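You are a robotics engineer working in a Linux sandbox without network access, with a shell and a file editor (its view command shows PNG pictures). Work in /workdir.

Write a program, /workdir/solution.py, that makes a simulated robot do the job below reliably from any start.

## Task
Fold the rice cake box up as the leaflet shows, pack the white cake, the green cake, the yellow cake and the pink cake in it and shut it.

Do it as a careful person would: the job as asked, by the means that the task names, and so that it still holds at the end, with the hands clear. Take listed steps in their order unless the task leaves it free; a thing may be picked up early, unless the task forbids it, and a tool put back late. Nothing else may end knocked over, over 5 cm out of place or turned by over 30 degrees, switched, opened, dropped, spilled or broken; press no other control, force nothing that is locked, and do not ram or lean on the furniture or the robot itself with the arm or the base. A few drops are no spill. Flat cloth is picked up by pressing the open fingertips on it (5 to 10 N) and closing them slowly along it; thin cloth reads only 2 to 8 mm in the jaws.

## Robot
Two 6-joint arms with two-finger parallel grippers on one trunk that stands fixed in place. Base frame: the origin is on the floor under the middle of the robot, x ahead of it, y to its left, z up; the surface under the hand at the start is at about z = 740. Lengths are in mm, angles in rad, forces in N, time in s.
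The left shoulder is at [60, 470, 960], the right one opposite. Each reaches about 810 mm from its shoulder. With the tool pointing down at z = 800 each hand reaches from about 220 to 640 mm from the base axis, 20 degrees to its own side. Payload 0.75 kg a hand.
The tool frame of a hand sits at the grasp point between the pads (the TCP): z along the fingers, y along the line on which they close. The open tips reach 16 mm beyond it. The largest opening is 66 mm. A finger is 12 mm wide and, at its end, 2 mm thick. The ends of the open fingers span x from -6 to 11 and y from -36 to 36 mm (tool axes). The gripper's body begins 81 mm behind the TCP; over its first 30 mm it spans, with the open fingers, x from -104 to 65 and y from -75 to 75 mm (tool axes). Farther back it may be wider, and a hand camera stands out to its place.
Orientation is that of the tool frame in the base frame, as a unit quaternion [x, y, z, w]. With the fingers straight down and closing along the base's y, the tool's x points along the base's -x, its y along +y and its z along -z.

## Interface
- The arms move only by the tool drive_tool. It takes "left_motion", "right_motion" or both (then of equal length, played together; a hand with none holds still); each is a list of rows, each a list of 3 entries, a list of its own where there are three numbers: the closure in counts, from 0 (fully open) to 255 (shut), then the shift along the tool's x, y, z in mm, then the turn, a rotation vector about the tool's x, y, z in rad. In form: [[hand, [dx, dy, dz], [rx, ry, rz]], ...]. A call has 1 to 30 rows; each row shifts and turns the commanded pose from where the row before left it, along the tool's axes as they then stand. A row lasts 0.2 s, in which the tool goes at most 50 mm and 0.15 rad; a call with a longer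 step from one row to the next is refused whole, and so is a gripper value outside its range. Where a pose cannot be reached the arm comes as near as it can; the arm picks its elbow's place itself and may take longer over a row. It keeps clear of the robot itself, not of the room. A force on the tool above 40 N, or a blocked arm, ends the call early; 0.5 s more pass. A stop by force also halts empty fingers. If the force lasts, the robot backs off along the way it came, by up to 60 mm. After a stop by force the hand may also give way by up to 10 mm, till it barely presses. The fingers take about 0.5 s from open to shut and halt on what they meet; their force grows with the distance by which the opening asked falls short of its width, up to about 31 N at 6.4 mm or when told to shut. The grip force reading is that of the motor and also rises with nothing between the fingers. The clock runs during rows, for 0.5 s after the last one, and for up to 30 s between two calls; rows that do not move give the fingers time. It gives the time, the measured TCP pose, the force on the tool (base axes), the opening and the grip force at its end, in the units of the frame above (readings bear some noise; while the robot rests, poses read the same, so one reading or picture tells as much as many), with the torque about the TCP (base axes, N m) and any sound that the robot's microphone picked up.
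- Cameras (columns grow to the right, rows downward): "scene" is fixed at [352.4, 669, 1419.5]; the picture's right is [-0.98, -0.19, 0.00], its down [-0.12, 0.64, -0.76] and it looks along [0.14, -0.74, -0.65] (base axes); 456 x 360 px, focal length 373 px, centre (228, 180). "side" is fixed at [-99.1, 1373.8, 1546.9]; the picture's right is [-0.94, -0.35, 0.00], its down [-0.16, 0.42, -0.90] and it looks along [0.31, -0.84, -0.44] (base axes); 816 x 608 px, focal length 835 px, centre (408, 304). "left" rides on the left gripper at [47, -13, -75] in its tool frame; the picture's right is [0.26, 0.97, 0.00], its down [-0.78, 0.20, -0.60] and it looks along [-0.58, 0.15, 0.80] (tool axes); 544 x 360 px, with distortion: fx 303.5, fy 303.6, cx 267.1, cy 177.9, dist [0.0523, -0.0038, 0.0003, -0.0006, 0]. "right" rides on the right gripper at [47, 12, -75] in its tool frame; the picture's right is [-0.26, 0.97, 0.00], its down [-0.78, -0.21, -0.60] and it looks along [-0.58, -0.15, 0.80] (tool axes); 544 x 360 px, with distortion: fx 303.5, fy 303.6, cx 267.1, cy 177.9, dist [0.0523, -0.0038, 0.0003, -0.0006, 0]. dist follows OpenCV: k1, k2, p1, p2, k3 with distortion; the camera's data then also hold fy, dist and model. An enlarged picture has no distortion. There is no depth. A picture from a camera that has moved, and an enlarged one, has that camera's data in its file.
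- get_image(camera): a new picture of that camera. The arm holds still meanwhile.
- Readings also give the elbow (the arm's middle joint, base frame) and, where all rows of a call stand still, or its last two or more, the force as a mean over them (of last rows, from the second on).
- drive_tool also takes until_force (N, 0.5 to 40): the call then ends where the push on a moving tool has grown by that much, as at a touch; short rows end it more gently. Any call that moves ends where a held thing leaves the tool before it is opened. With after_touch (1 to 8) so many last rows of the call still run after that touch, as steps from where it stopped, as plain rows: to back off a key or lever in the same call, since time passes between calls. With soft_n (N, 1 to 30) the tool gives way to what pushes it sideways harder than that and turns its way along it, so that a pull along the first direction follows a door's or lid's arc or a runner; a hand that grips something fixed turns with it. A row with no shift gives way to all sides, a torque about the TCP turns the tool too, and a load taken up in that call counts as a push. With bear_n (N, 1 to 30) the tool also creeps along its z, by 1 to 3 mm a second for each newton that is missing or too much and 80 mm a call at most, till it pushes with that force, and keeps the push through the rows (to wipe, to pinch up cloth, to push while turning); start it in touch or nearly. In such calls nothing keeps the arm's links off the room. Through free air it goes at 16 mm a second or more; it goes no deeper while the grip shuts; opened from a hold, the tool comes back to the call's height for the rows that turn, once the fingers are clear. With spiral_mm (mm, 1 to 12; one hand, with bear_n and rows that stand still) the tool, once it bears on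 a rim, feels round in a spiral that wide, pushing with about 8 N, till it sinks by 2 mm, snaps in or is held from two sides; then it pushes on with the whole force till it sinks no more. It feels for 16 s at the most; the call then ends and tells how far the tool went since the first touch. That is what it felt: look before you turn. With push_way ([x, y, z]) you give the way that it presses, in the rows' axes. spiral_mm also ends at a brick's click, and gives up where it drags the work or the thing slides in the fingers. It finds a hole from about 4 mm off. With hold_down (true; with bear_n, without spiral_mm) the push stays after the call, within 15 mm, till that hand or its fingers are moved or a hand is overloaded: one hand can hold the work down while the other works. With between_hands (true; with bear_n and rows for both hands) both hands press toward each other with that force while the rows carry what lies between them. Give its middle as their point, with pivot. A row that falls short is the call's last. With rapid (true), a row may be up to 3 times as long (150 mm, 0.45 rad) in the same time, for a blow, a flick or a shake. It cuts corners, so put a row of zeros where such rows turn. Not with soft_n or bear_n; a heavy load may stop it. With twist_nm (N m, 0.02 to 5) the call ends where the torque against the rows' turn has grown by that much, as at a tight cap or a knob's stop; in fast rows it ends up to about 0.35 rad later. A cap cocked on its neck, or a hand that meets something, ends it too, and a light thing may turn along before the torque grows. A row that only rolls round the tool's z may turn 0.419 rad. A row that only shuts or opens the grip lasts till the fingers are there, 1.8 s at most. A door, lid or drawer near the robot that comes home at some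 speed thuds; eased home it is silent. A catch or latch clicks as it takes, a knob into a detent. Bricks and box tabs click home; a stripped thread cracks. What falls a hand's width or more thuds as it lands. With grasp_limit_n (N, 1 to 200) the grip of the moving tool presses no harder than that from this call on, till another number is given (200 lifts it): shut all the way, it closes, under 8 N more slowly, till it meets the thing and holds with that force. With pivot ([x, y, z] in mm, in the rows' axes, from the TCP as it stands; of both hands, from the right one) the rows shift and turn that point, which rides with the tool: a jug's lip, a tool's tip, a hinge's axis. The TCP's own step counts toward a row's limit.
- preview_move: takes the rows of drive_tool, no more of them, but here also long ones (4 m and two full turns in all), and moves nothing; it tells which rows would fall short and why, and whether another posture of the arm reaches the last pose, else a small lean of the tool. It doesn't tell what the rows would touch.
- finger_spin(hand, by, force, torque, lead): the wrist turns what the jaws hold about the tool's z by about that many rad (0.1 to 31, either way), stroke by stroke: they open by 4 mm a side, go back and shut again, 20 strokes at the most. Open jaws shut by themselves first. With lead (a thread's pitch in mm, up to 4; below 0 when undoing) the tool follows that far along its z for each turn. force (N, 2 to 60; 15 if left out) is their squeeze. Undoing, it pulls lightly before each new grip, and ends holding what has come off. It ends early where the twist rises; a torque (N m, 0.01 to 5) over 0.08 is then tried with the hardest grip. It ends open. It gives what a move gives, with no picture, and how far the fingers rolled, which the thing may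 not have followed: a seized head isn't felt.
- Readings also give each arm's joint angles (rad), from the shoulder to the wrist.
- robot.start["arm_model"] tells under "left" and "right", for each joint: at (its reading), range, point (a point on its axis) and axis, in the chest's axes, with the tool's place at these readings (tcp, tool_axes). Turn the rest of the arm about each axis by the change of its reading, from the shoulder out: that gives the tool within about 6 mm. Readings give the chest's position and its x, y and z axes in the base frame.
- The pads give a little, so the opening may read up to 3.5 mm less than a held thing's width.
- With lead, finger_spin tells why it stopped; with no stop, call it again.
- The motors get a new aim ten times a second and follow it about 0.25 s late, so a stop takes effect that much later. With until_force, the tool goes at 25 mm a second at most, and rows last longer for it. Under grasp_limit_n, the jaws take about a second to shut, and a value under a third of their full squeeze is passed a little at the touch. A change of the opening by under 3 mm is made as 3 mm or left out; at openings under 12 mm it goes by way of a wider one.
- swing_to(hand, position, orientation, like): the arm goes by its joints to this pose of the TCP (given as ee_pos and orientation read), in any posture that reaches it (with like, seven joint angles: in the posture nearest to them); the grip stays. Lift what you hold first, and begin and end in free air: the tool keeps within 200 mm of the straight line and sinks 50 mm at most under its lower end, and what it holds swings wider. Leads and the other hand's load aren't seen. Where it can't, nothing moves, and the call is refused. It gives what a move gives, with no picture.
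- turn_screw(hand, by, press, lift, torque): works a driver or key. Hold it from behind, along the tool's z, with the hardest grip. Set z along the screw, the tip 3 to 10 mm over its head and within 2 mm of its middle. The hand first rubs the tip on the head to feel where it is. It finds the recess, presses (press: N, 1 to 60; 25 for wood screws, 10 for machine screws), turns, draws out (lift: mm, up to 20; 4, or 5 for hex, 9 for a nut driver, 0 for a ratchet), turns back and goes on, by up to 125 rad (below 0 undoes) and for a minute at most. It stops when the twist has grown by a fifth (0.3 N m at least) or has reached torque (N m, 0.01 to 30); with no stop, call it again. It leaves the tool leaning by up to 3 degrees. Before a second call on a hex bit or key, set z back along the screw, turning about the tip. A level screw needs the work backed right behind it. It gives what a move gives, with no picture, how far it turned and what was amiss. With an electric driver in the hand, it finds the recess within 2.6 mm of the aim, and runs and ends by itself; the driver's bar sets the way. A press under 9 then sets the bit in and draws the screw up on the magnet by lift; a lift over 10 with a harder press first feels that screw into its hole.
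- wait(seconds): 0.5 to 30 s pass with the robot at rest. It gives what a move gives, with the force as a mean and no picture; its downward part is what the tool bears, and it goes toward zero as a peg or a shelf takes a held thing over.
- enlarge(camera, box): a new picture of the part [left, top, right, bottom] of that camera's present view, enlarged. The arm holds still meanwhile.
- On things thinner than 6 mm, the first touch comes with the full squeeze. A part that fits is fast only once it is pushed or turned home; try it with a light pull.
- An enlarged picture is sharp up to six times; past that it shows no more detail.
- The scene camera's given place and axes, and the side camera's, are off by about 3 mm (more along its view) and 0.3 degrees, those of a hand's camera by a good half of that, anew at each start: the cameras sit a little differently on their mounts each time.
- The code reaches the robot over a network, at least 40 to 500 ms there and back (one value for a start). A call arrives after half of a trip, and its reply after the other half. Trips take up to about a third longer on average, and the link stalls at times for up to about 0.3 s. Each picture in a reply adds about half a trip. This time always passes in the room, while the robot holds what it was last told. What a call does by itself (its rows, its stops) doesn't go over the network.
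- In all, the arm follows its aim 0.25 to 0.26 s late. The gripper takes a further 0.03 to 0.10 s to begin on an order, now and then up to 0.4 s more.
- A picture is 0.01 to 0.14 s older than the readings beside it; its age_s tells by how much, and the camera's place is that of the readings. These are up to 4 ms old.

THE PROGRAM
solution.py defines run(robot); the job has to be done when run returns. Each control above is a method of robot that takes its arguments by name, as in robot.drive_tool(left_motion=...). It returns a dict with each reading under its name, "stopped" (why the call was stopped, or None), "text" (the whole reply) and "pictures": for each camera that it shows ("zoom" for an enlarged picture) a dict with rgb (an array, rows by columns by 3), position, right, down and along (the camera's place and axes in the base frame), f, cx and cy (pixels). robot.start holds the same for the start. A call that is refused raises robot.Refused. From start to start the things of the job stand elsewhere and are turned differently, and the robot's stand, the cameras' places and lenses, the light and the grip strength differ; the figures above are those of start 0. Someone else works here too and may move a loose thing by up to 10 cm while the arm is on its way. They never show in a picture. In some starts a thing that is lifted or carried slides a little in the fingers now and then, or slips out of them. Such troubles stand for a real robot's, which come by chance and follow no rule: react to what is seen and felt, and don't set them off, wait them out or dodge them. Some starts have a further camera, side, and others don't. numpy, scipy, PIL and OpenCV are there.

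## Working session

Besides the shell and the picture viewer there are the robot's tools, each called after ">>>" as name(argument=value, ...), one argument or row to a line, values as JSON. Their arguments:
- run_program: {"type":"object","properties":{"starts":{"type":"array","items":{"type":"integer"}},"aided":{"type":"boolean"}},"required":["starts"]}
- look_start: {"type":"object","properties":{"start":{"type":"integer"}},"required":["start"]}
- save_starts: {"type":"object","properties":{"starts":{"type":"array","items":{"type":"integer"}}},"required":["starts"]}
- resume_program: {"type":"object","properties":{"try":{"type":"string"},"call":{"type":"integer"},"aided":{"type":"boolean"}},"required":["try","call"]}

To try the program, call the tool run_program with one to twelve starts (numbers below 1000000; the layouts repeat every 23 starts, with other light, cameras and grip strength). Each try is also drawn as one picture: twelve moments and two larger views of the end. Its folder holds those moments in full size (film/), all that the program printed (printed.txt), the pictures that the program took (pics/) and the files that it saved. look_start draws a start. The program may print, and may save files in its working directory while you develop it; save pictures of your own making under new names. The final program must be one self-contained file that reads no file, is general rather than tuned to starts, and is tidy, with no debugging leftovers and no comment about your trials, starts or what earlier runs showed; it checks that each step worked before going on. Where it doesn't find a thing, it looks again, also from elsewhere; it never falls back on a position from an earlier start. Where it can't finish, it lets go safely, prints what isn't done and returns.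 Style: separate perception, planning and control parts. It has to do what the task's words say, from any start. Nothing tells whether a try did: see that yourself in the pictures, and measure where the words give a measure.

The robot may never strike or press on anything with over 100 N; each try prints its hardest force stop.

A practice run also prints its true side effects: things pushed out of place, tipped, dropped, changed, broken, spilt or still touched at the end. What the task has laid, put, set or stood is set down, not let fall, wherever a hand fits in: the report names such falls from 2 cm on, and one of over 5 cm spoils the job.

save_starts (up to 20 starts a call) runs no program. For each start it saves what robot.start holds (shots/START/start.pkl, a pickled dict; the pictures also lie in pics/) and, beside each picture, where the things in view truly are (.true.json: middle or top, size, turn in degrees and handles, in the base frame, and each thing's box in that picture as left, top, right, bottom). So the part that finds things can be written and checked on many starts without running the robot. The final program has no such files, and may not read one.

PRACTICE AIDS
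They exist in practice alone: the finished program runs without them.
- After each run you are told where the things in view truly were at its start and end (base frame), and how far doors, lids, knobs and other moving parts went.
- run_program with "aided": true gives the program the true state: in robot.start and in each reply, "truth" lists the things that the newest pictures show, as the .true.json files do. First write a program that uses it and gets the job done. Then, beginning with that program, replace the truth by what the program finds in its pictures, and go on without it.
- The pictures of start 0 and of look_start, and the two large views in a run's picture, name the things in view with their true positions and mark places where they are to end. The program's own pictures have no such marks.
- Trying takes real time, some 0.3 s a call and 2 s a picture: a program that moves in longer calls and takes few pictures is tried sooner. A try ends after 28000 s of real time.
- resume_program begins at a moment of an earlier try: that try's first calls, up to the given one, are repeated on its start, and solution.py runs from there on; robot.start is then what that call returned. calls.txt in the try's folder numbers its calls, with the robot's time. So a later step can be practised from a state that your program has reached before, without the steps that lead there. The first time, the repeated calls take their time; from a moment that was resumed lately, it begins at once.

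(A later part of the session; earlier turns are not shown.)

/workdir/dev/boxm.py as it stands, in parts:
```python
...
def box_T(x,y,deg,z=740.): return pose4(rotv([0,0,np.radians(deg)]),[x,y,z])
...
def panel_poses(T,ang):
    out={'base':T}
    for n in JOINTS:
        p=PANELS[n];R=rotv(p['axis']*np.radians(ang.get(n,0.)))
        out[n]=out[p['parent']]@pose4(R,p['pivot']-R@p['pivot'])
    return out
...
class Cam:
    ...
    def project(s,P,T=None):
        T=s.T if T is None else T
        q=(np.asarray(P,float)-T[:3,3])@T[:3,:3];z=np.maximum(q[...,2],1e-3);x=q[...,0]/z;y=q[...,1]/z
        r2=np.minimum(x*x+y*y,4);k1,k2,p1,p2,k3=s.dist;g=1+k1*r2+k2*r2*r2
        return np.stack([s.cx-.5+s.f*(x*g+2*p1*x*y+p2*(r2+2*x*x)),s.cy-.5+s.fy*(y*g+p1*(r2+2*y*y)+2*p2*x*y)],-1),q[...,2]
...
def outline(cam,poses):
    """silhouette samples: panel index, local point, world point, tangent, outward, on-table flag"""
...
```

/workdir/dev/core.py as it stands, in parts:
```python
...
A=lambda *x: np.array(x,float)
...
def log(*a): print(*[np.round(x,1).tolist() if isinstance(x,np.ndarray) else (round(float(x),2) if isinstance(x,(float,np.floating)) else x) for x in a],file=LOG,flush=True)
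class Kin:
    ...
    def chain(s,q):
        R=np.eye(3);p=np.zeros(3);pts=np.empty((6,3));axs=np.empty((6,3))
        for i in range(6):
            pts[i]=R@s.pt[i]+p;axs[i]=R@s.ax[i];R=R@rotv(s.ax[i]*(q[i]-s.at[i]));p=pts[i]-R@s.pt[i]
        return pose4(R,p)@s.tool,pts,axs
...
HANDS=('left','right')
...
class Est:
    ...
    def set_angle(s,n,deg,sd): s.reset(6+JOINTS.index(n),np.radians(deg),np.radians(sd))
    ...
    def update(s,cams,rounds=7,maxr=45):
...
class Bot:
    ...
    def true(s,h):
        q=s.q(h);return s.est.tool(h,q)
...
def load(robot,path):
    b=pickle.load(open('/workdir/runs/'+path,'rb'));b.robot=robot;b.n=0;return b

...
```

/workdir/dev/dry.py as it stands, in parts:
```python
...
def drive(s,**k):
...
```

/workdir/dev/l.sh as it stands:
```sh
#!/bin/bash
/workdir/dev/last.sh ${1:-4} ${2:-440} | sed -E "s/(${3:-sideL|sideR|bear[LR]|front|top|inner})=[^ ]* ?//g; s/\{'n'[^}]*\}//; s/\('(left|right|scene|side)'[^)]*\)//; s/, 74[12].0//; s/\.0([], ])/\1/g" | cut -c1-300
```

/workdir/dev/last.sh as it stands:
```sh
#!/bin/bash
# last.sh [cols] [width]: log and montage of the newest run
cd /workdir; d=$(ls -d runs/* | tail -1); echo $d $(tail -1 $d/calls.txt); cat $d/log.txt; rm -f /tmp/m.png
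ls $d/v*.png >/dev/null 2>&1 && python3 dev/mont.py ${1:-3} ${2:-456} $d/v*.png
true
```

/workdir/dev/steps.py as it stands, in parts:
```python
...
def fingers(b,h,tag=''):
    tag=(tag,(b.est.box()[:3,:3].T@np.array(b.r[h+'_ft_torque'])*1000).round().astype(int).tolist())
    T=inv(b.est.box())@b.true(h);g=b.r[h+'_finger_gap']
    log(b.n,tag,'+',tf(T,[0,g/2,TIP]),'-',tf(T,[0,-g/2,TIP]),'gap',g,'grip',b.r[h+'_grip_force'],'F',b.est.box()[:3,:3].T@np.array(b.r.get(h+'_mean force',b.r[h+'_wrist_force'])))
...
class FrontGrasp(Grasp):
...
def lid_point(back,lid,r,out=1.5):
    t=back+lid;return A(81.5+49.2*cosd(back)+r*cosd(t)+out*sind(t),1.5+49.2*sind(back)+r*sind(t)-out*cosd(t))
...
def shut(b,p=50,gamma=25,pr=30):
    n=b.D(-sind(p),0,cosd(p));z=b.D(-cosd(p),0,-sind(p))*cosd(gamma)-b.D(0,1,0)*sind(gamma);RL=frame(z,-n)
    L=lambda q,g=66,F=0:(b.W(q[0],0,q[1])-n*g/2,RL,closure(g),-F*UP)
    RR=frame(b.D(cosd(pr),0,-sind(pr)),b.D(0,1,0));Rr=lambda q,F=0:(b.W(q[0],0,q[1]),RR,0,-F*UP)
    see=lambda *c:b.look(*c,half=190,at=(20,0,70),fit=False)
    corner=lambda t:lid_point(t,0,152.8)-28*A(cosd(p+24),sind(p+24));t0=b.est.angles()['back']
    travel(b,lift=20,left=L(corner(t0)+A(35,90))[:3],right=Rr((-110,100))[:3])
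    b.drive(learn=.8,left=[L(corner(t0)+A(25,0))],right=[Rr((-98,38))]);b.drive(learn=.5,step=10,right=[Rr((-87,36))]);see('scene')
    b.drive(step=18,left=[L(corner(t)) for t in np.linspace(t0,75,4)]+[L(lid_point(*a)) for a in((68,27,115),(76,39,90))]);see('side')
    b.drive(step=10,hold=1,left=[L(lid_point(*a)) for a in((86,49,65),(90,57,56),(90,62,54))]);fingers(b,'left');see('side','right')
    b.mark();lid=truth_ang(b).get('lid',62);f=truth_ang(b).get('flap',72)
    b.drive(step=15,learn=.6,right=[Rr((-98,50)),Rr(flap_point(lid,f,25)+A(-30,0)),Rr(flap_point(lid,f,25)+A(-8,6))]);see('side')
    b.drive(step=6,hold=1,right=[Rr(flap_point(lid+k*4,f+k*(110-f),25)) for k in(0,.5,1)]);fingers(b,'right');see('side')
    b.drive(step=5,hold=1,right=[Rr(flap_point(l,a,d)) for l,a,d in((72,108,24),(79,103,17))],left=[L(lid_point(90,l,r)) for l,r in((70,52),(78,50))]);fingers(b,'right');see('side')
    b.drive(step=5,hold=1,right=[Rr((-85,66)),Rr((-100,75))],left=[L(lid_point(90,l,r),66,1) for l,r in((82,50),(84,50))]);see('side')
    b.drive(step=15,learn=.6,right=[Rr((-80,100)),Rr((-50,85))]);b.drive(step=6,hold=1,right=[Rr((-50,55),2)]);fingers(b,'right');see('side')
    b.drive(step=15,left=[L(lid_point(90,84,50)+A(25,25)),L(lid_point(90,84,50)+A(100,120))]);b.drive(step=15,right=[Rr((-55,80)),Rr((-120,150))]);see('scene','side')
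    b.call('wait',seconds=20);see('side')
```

View /tmp/m.png

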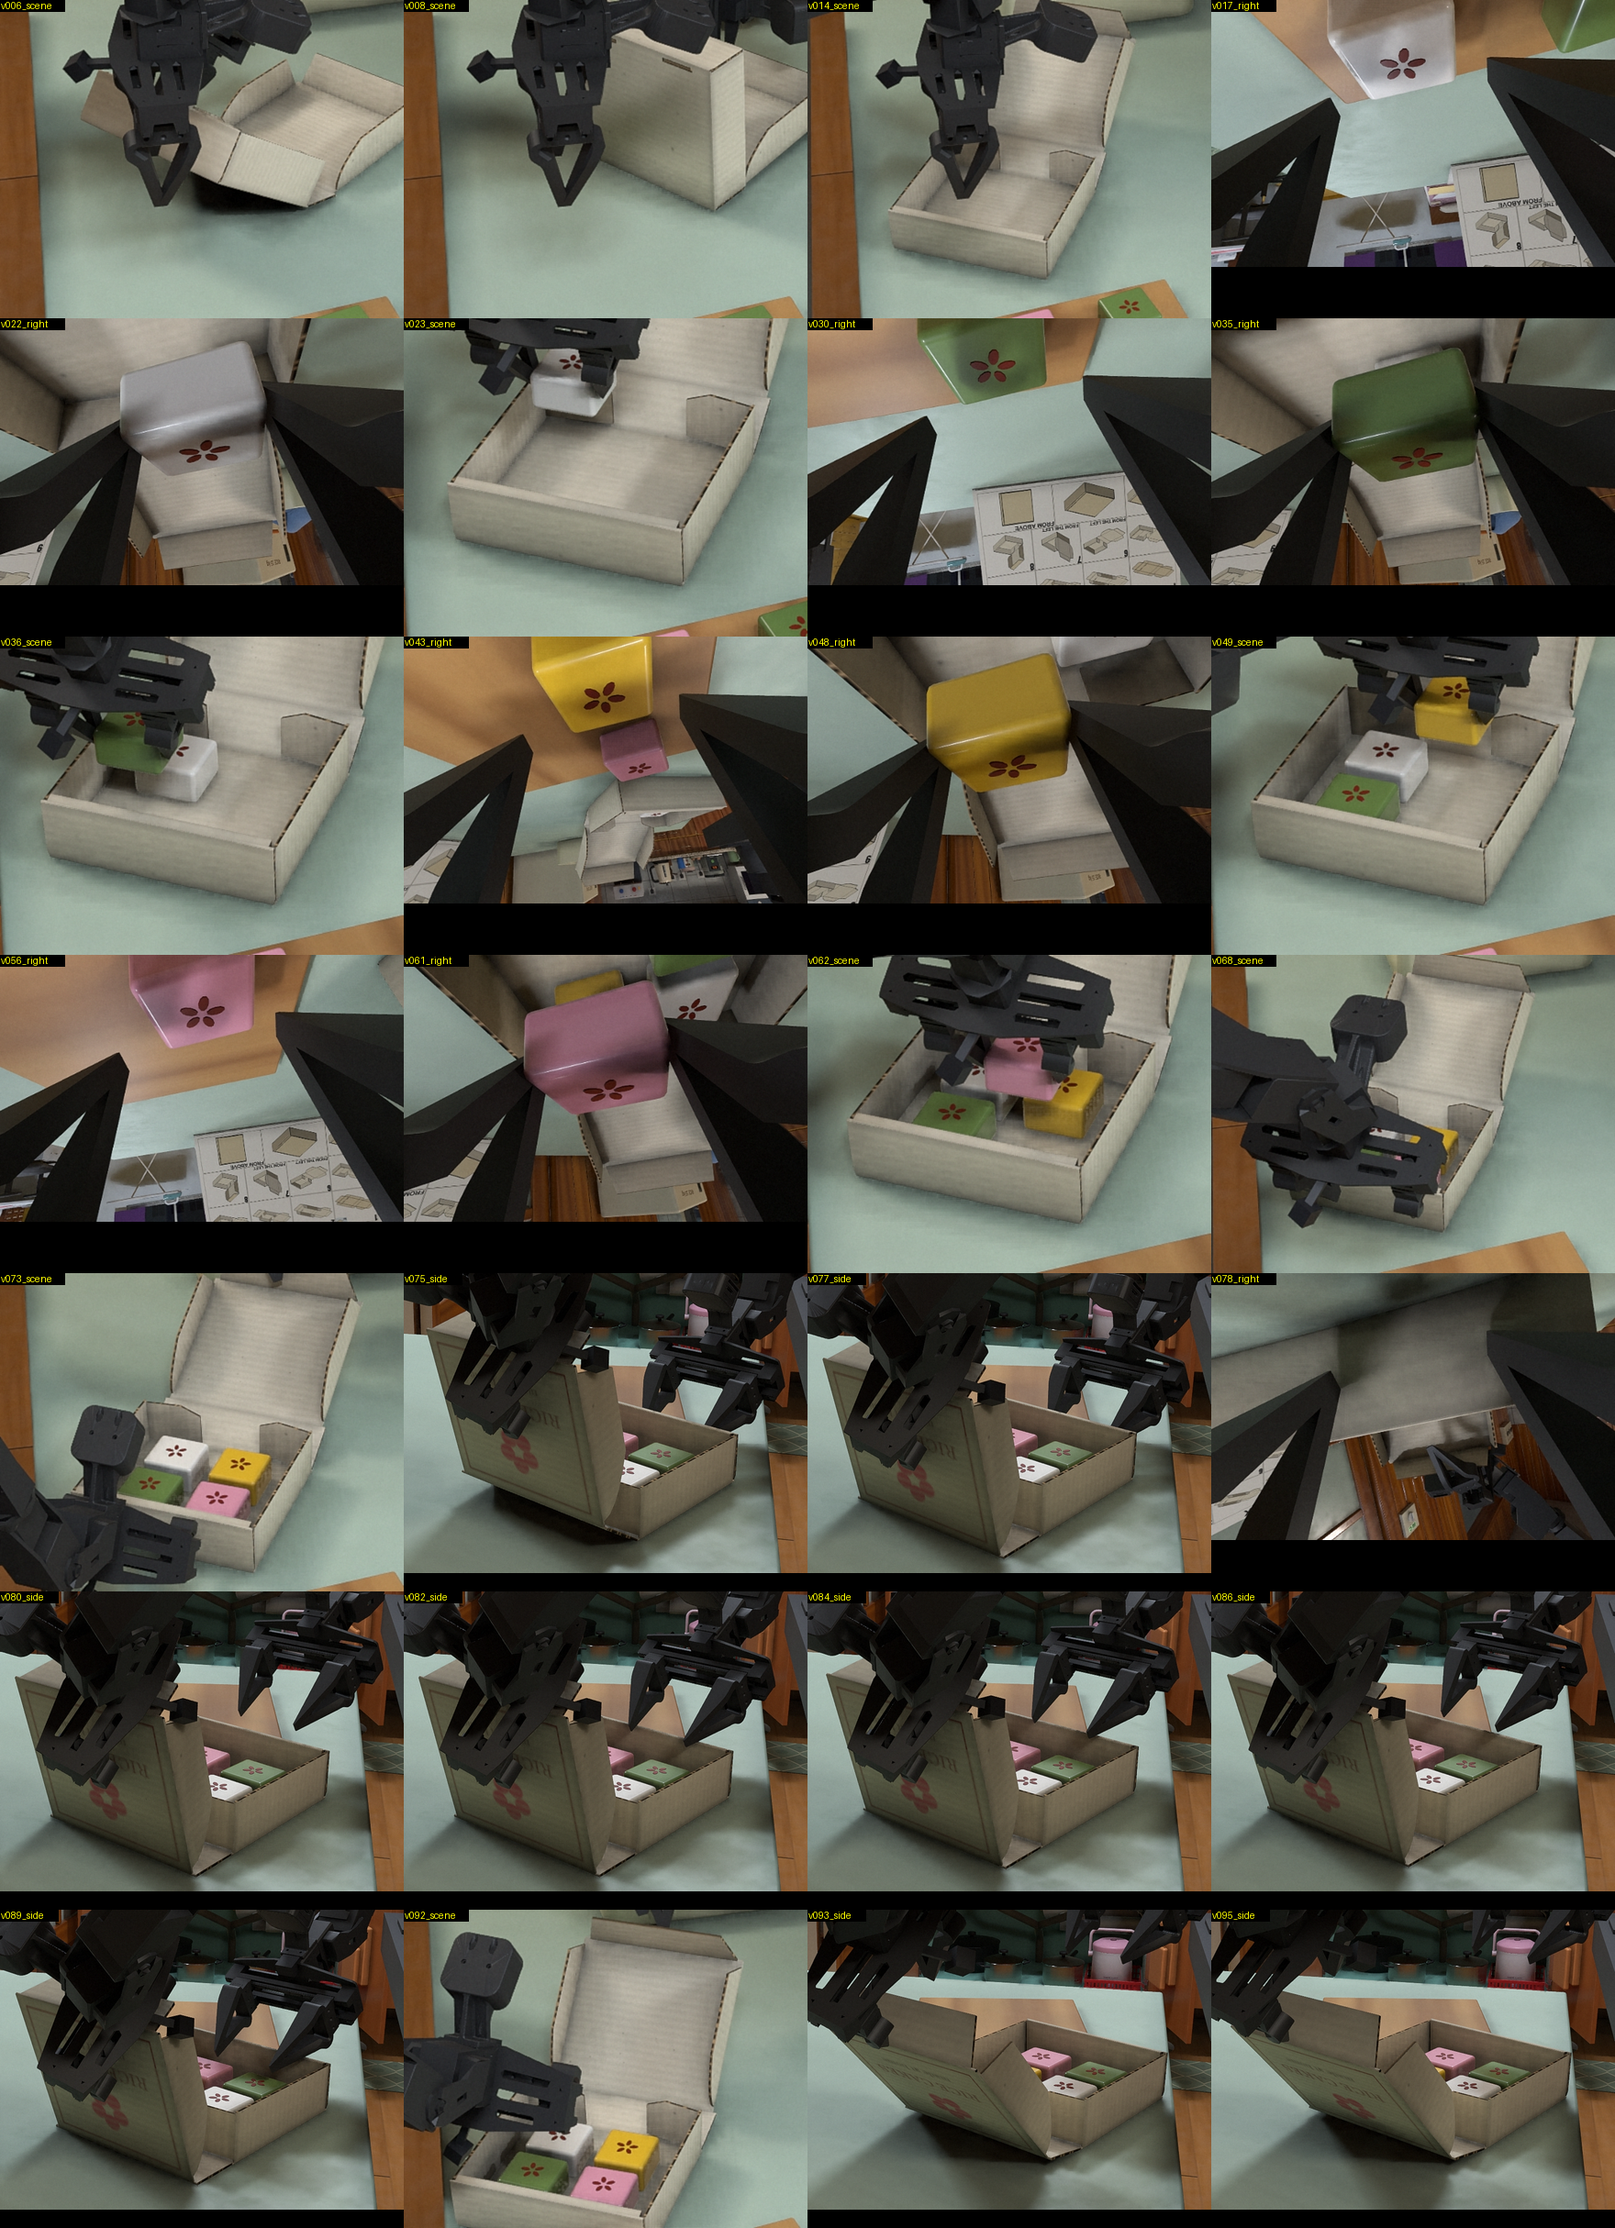

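```bash
cd /workdir; python3 - <<'E'
s=open('dev/steps.py').read()
s=s.replace("L(corner(t0)+A(35,90))[:3]","L(corner(t0)+A(40,90))[:3]").replace("left=[L(corner(t0)+A(25,0))]","left=[L(corner(t0)+A(28,0))]")
s=s.replace("""    b.drive(step=18,left=[L(corner(t)) for t in np.linspace(t0,75,4)]+[L(lid_point(*a)) for a in((68,27,115),(76,39,90))]);see('side')
    b.drive(step=10,hold=1,left=[L(lid_point(*a)) for a in((86,49,65),(90,57,56),(90,62,54))]);fingers(b,'left');see('side','right')""",
"""    b.drive(step=18,left=[L(corner(t)) for t in np.linspace(t0,75,5)]+[L(lid_point(68,22,120))]);see('side')
    b.drive(step=15,left=[L(lid_point(70,22,44))]);see('side')
    if b.drive(step=8,left=[L(lid_point(*a)) for a in((82,26,44),(90,32,45),(91,45,48))])['stopped']: return
    see('side')
    if b.drive(step=6,hold=1,left=[L(lid_point(*a)) for a in((91,55,52),(91,62,53))])['stopped']: return
    fingers(b,'left');see('side','right')""")
open('dev/steps.py','w').write(s)
E
cat > solution.py <<'E'
import sys; sys.path.insert(0,'/workdir/dev')
from steps import *
def run(robot):
    b=load(robot,'052_start1/state68.pkl');b.est.set_angle('back',31,3)
    shut(b)
E
python3 dev/dry.py 2>&1 | tail -8; grep -n "" runs/052_start1/calls.txt | sed -n 577,580p | cut -c1-100
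```

```text
swing right [ 62.  26. 123.   2. -29.  -1.]
 dry ok
577:577 1018.9 s drive_tool
578:578 1019.2 s enlarge
579:579 1021.7 s swing_to
580:580 1024.5 s drive_tool
```

>>> resume_program(
  try="052_start1",
  call=578,
  aided=true,
)

```text
start 1: the program ran to its end; ended at 1086 s after 31 calls; force stops 0; side effects: shorts basket was pushed out of place; picture: runs/053_start1/film.png
truly, at the start (base frame, mm): rice cake box middle [379.0, 185.0, 741.0], turned -81.0 degrees; white cake middle [490.0, -224.0, 767.0], turned 96.0 degrees; rice cake box inside top [380.0, 185.0, 743.0], turned -81.0 degrees; green cake middle [477.0, -129.0, 767.0], turned 104.0 degrees; yellow cake middle [395.0, -237.0, 767.0], turned 92.0 degrees; pink cake middle [381.0, -142.0, 767.0], turned 100.0 degrees; cake board middle [436.0, -183.0, 746.0], turned 98.0 degrees; rice cake box right front ear middle [290.0, 59.0, 741.0], turned to -0.0 degrees (shut 90.0, open 0.0); rice cake box wall top middle [246.0, 164.0, 741.0], turned to -0.0 degrees (shut 90.0, open 0.0); rice cake box front wall middle [274.0, 169.0, 741.0], turned to -0.0 degrees (shut 90.0, open 0.0); rice cake box inner wall middle [219.0, 160.0, 741.0], turned to -0.0 degrees (shut 90.0, open 0.0); rice cake box right side middle [396.0, 75.0, 741.0], turned to 0.0 degrees (shut 90.0, open 0.0); rice cake box left front ear middle [255.0, 278.0, 741.0], turned to -0.0 degrees (shut 90.0, open 0.0); rice cake box left side middle [362.0, 295.0, 741.0], turned to 0.0 degrees (shut 90.0, open 0.0); rice cake box right back ear middle [500.0, 92.0, 741.0], turned to 0.0 degrees (shut 90.0, open 0.0); rice cake box back wall middle [484.0, 202.0, 741.0], turned to -0.0 degrees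 (shut 90.0, open 0.0)
truly, at the end (base frame, mm): rice cake box middle [368.0, 82.0, 741.0], turned -30.0 degrees; white cake middle [354.0, 124.0, 758.0], turned 150.0 degrees; rice cake box inside top [369.0, 83.0, 743.0], turned -30.0 degrees; green cake middle [323.0, 77.0, 758.0], turned 149.0 degrees; yellow cake middle [411.0, 91.0, 758.0], turned 61.0 degrees; pink cake middle [382.0, 42.0, 758.0], turned 152.0 degrees; rice cake box wall top middle [329.0, 14.0, 791.0], turned to 77.6 degrees (shut 90.0, open 0.0); rice cake box front wall middle [327.0, 11.0, 766.0], turned to 89.6 degrees (shut 90.0, open 0.0); rice cake box inner wall middle [331.0, 17.0, 768.0], turned to 101.3 degrees (shut 90.0, open 0.0); rice cake box lid flap middle [333.0, 21.0, 765.0], turned to 85.5 degrees (shut 90.0, open 0.0); rice cake box back wall middle [409.0, 154.0, 766.0], turned to 87.5 degrees (shut 90.0, open 0.0); rice cake box lid middle [372.0, 88.0, 788.0], turned to 94.3 degrees (shut 90.0, open 0.0); rice cake box left back ear middle [356.0, 179.0, 766.0], turned to 89.4 degrees (shut 90.0, open 0.0); rice cake box right back ear middle [459.0, 121.0, 766.0], turned to 89.4 degrees (shut 90.0, open 0.0); rice cake box left lid wing middle [299.0, 127.0, 769.0], turned to 90.6 degrees (shut 90.0, open 0.0); rice cake box right lid wing middle [441.0, 45.0, 769.0], turned to 91.9 degrees (shut 90.0, open 0.0)
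truly, parts that move: rice cake box right front ear turns from 90 (shut) to 0 (open) degrees: -0 at the start, -0 to 90 on the way, 89.6 at the end; rice cake box wall top turns from 90 (shut) to 0 (open) degrees: -0 at the start, -0 to 80.2 on the way, 77.6 at the end; rice cake box front wall turns from 90 (shut) to 0 (open) degrees: -0 at the start, -0 to 90.5 on the way, 89.6 at the end; rice cake box inner wall turns from 90 (shut) to 0 (open) degrees: -0 at the start, -0 to 102.8 on the way, 101.3 at the end; rice cake box right side turns from 90 (shut) to 0 (open) degrees: 0 at the start, 0 to 89.6 on the way, 89.6 at the end; rice cake box left front ear turns from 90 (shut) to 0 (open) degrees: -0 at the start, -0 to -0 on the way, -0 at the end; rice cake box left side turns from 90 (shut) to 0 (open) degrees: 0 at the start, 0 to 90.1 on the way, 89.6 at the end; rice cake box right back ear turns from 90 (shut) to 0 (open) degrees: 0 at the start, 0 to 90.7 on the way, 89.4 at the end
```

```bash
cd /workdir; dev/l.sh 4 360 'side[LR]|front|top|inner|fear[LR]|bear[LR]' | cut -c1-200
```

```text
runs/053_start1 609 1085.5 s enlarge
5  TRUE [373, 88] 60 0 lid=2 flap=72 wingL=91 wingR=92
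7  TRUE [373, 88] 60 0 lid=9 flap=72 wingL=91 wingR=92
9  TRUE [372, 88] 60 0 back=75 lid=8 wingL=91 wingR=92
11  TRUE [372, 86] 60 0 back=90 lid=34 wingL=91 wingR=92
12 ('', [-43, 114, -40]) + [96.9, -2, 35.2] - [45.7, -3, 76.4] gap 65.7 grip 0.1 F [3.4, 0.3, 2.9]
14  TRUE [372, 85] 60 0 back=90 lid=58 flap=72 wingL=91 wingR=92
MARK 14 t 1039.7
16  TRUE [368, 82] 60 0 back=90 lid=59 flap=72 wingL=91 wingR=92
17 ('', [-71, 144, 100]) + [-59.3, 32.2, 96.3] - [-59.4, -33.5, 96.2] gap 65.7 grip 0.1 F [-7.7, 1.4, 3.2]
18  TRUE [368, 82] 60 0 back=89 lid=62 flap=118 wingL=91 wingR=92
19 ('', [-73, 166, 70]) + [-72.3, 30.8, 59.3] - [-72.8, -34.9, 59.3] gap 65.7 grip 0.1 F [0.2, 0.4, 2.7]
20  TRUE [368, 82] 60 0 back=88 lid=79 flap=106 wingL=91 wingR=92
22  TRUE [368, 82] 60 0 back=87 lid=88 flap=90 wingL=91 wingR=92
24 ('', [-53, 131, 30]) + [-49, 28, 53] - [-50.1, -37.7, 52.7] gap 65.7 grip 0.1 F [-4.1, -1.5, 3.7]
25  TRUE [368, 82] 60 0 back=88 lid=94 flap=86 wingR=92
29  TRUE [368, 82] 60 0 back=88 lid=94 flap=86 wingL=91 wingR=92
31  TRUE [368, 82] 60 0 back=88 lid=94 flap=86 wingL=91 wingR=92
```

View /tmp/m.png

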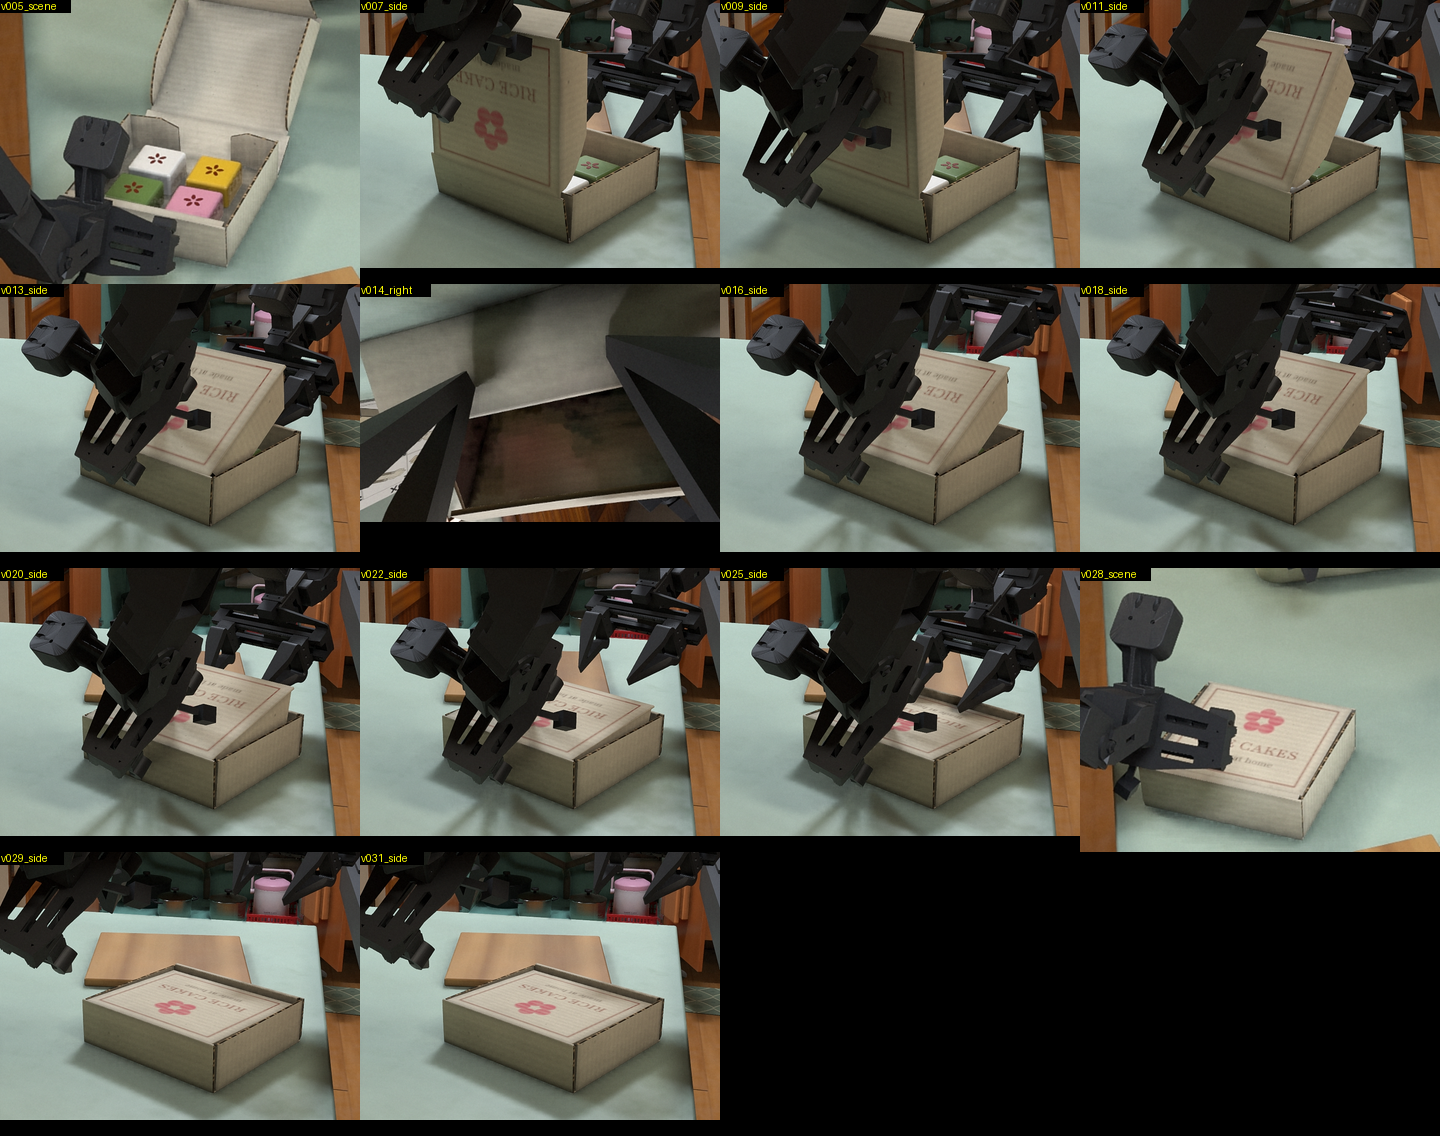

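```bash
cd /workdir
cat dev/kin.py | head -12; cat > /tmp/a.py <<'E'
import sys,os;sys.path.insert(0,'/workdir/dev');os.chdir('/tmp')
from core import *
np.set_printoptions(suppress=True,precision=2,linewidth=160)
for s in range(0,23):
    S=pickle.load(open(f'/workdir/shots/{s}/start.pkl','rb'));P=S['pictures']
    print(s,np.round(P['scene']['position']).astype(int),round(P['scene']['f']),P['scene']['rgb'].shape[:2],np.round(P['side']['position']).astype(int) if 'side' in P else '-',np.round(S['left_ee_pos']).astype(int),np.round(S['right_ee_pos']).astype(int),np.round(S['chest position'],0))
for h in HANDS:
    K=Kin(S['arm_model'][h],np.array(S['chest position']));T,p,a=K.chain(np.zeros(6));print(h,T[:3],p,a,np.degrees(K.range).T,sep='\n')
print([k for k in S.keys()]);print({k:v for k,v in P['left'].items() if k!='rgb'})
E
python3 /tmp/a.py; grep -n "over\|push\|press" runs/026_start1/log.txt | cut -c1-170 | head -8
```

```text
import numpy as np, cv2
from boxm import rotv,pose4,tf
IDX=[0,1,3,4,5,6]
class Kin:
    def __init__(s,m,chest=(0,0,960.)):
        s.at=np.array(m['at'])[IDX];s.range=np.array(m['range'])[IDX];s.pt=np.array(m['point'])[IDX]+chest
        s.ax=np.array(m['axis'])[IDX];s.ax/=np.linalg.norm(s.ax,axis=1)[:,None]
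        u,_,vt=np.linalg.svd(np.array(m['tool_axes']).T);s.tool=pose4(u@vt,np.array(m['tcp'])+chest)
    def fk(s,q,full=False):
        T=np.eye(4);pts=[];axs=[]
        for i in range(6):
            pts.append(tf(T,s.pt[i]));axs.append(T[:3,:3]@s.ax[i])
0 [ 352  669 1420] 373 (360, 456) [ -99 1374 1547] [346  70 994] [ 399 -320 1019] [  0.  -0. 960.]
1 [ 281 -972 1548] 494 (360, 456) [ 284  863 1094] [ 267  114 1061] [ 328 -129 1016] [  0.  -0. 960.]
2 [ 111  782 1408] 435 (360, 456) [ 734 -709 1143] [406 271 972] [ 336 -110 1049] [ -0.   0. 960.]
3 [ 998 -820 1633] 494 (360, 456) [ 307 -869 1207] [286 -21 942] [ 428 -384 1026] [ -0.  -0. 960.]
4 [ -16 1192 1595] 494 (360, 456) [ 547 1053 1214] [ 329  128 1038] [ 332 -120  986] [  0.  -0. 960.]
5 [ 353  888 1449] 374 (360, 456) [-130 1597 1525] [ 272   99 1071] [ 325 -139 1058] [ -0.  -0. 960.]
6 [  83  698 1398] 406 (360, 456) [ 226 -699 1183] [394 136 970] [ 336 -108 1011] [  0.   0. 960.]
7 [1399 -752 2008] 494 (360, 456) [ 294 -821 1200] [384 163 969] [ 308 -173 1075] [  0.   0. 960.]
8 [ 216 -702 1444] 471 (360, 456) [ 334  861 1149] [ 338  104 1035] [ 363 -206  996] [  0.   0. 960.]
9 [1142 -677 1586] 494 (360, 456) [ 324 -827 1148] [334 115 994] [ 346 -234  999] [  0.   0. 960.]
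10 [ 433  806 1572] 375 (360, 456) [  81  986 1068] [384 162 973] [ 388 -151  970] [  0.  -0. 960.]
11 [ 820  644 1556] 348 (360, 456) [ 366 1018 1164] [362 210 982] [ 329 -126 1036] [ -0.   0. 960.]
12 [-198 -298 1376] 494 (360, 456) [  48 1324 1427] [ 362  209 1006] [ 383 -163  980] [  0.  -0. 960.]
13 [ 155  751 1510] 376 (360, 456) [  58 1646 1400] [ 346   66 1009] [ 447 -289  994] [  0.  -0. 960.]
14 [ 197  692 1419] 424 (360, 456) [ 251 -913 1069] [287  -3 942] [ 320 -310  967] [  0.   0. 960.]
15 [ 939 -450 1389] 387 (360, 456) [ 166  928 1125] [338 103 997] [ 325 -138 1041] [ -0.  -0. 960.]
16 [ 240  851 1400] 394 (360, 456) [ 280 -650 1042] [362 209 996] [340 -89 975] [ -0.   0. 960.]
17 [ 166 1169 1603] 494 (360, 456) [  730 -1031  1238] [ 305  180 1072] [ 322 -143  995] [ -0.   0. 960.]
18 [  -8  818 1807] 494 (360, 456) [ 281  955 1083] [445 265 965] [341 -86 965] [ -0.   0. 960.]
19 [ 161 -656 1349] 494 (360, 456) [ 115  803 1097] [388 153 944] [ 362 -210 1047] [ -0.  -0. 960.]
20 [ 262  787 1422] 379 (360, 456) [ 238 -701 1252] [ 371  191 1012] [ 326 -137 1025] [  0.  -0. 960.]
21 [ 725  570 1602] 364 (360, 456) [ 179 1255 1285] [ 346   72 1014] [ 346 -234  985] [  0.  -0. 960.]
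22 [ 211  711 1499] 394 (360, 456) [ 147 -695 1180] [386 161 972] [ 324 -141 1052] [ -0.  -0. 960.]
left
[[   1.      0.     -0.    119.37]
 [  -0.      1.      0.    469.91]
 [   0.     -0.      1.   1759.57]]
[[  59.9   469.9   911.7 ]
 [  59.9   469.9   959.8 ]
 [ 119.39  469.88 1259.8 ]
 [ 119.38  469.89 1459.84]
 [ 119.43  469.92 1559.83]
 [ 119.43  469.95 1664.55]]
[[ 0.  0. -1.]
 [ 0.  1.  0.]
 [ 0.  1. -0.]
 [ 0. -0. -1.]
 [-0.  1. -0.]
 [-0. -0. -1.]]
[[-175. -104.    2. -175. -105. -175.]
 [ 175.   70.  178.  175.  126.  175.]]
right
[[   1.     -0.     -0.    119.39]
 [   0.      1.     -0.   -470.14]
 [   0.      0.      1.   1759.53]]
[[  59.9  -470.1   911.8 ]
 [  59.9  -470.1   959.8 ]
 [ 119.46 -470.09 1259.85]
 [ 119.49 -470.06 1459.81]
 [ 119.51 -470.12 1559.79]
 [ 119.5  -470.15 1664.51]]
[[ 0.  0.  1.]
 [-0.  1.  0.]
 [-0.  1.  0.]
 [-0. -0.  1.]
 [-0.  1.  0.]
 [-0. -0.  1.]]
[[-175. -104.    2. -175. -105. -175.]
 [ 175.   70.  178.  175.  126.  175.]]
['stopped', 'text', 'time_s', 'left_ee_pos', 'left_orientation', 'left_wrist_force', 'left_ft_torque', 'left_finger_gap', 'left_grip_force', 'left_joint angles', 'left_elbow', 'right_ee_pos', 'right_orientation', 'right_wrist_force', 'right_ft_torque', 'right_finger_gap', 'right_grip_force', 'right_joint angles', 'right_elbow', 'chest position', 'chest axes', 'pictures', 'arm_model']
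{'position': array([ 340.4,  147.6, 1048.5]), 'right': array([-0.25,  0.97,  0.02]), 'down': array([0.79, 0.19, 0.59]), 'along': array([ 0.56,  0.16, -0.81]), 'f': 303.5, 'cx': 267.1, 'cy': 177.9, 'fy': 303.6, 'dist': array([ 0.05, -0.  ,  0.  , -0.  ,  0.  ]), 'model': 'radial', 'age_s': 0.022}
```

```bash
cd /workdir; cat > /tmp/a.py <<'E'
import sys,os,json;sys.path.insert(0,'/workdir/dev');os.chdir('/tmp')
from core import *
np.set_printoptions(suppress=True,precision=2,linewidth=160)
D={}
for s in range(40):
    S=pickle.load(open(f'/workdir/shots/{s}/start.pkl','rb'));P=S['pictures'];th={}
    import glob
    for f in glob.glob(f'/workdir/shots/{s}/**/*.true.json',recursive=True):
        J=json.load(open(f));J=J['things'] if isinstance(J,dict) else J
        th.update({t['name']:t for t in J})
    for n in('scene','side'):
        if n not in P: continue
        c=Cam(P[n]);L=np.log(cv2.GaussianBlur(c.rgb.astype('f4'),(0,0),.7)+12);F=np.dstack([L[...,0]-L[...,1],L[...,2]-L[...,1],L.mean(2)])
        def get(Q,lo=3.9):
            p=c.project(Q)[0].round().astype(int);ok=(p[:,0]>=0)&(p[:,1]>=0)&(p[:,0]<F.shape[1])&(p[:,1]<F.shape[0]);v=F[p[ok,1],p[ok,0]];v=v[v[:,2]>lo]
            return np.median(v,0) if len(v)>len(Q)*.5 else None
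        b=th['rice cake box'];T=box_T(*b['centre'][:2],b['yaw']+90);o=outline(c,panel_poses(T,{}));t=get((o['P']+o['out']*15)[o['table']])
        if t is None: continue
        D.setdefault('table abs',[]).append(t);v=get(o['P']-o['out']*15)
        if v is not None: D.setdefault('card',[]).append(v-t)
        a=np.linspace(0,6.28,24)
        for k in('white cake','green cake','yellow cake','pink cake','cake board'):
            if k not in th: continue
            for tag,r in(('',17),(' stamp',5)) if k!='cake board' else(('',98),):
                v=get(np.array(th[k]['centre'])+np.c_[r*np.cos(a),r*np.sin(a),0*a+(15 if k!='cake board' else 6)])
                if v is not None: D.setdefault(k+tag,[]).append(v-t)
for k,v in D.items(): print(k,len(v),*np.percentile(v,[3,50,97],axis=0).T)
E
python3 /tmp/a.py
```

```text
table abs 80 [-0.12 -0.05  0.01] [-0.16 -0.09 -0.02] [4.9  5.06 5.27]
card 80 [0.11 0.13 0.14] [-0.03 -0.02  0.  ] [-0.01  0.09  0.15]
white cake 79 [0.01 0.08 0.11] [0.02 0.07 0.1 ] [0.07 0.41 0.53]
white cake stamp 80 [0.03 0.11 0.29] [0.03 0.07 0.1 ] [-0.17  0.27  0.48]
green cake 79 [-0.12 -0.04  0.03] [-0.48 -0.28 -0.11] [-0.4  -0.22  0.07]
green cake stamp 79 [-0.09  0.09  0.36] [-0.46 -0.27 -0.05] [-0.57 -0.29  0.07]
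yellow cake 80 [0.09 0.23 0.28] [-1.09 -0.57 -0.26] [-0.16  0.03  0.25]
yellow cake stamp 80 [0.1  0.26 0.44] [-0.97 -0.6  -0.19] [-0.49 -0.06  0.22]
pink cake 76 [0.23 0.35 0.42] [0.11 0.17 0.22] [0.04 0.21 0.33]
pink cake stamp 77 [0.24 0.38 0.65] [0.1  0.18 0.22] [-0.36  0.1   0.29]
cake board 66 [0.24 0.29 0.35] [-0.33 -0.2  -0.1 ] [-0.32 -0.17 -0.  ]
```

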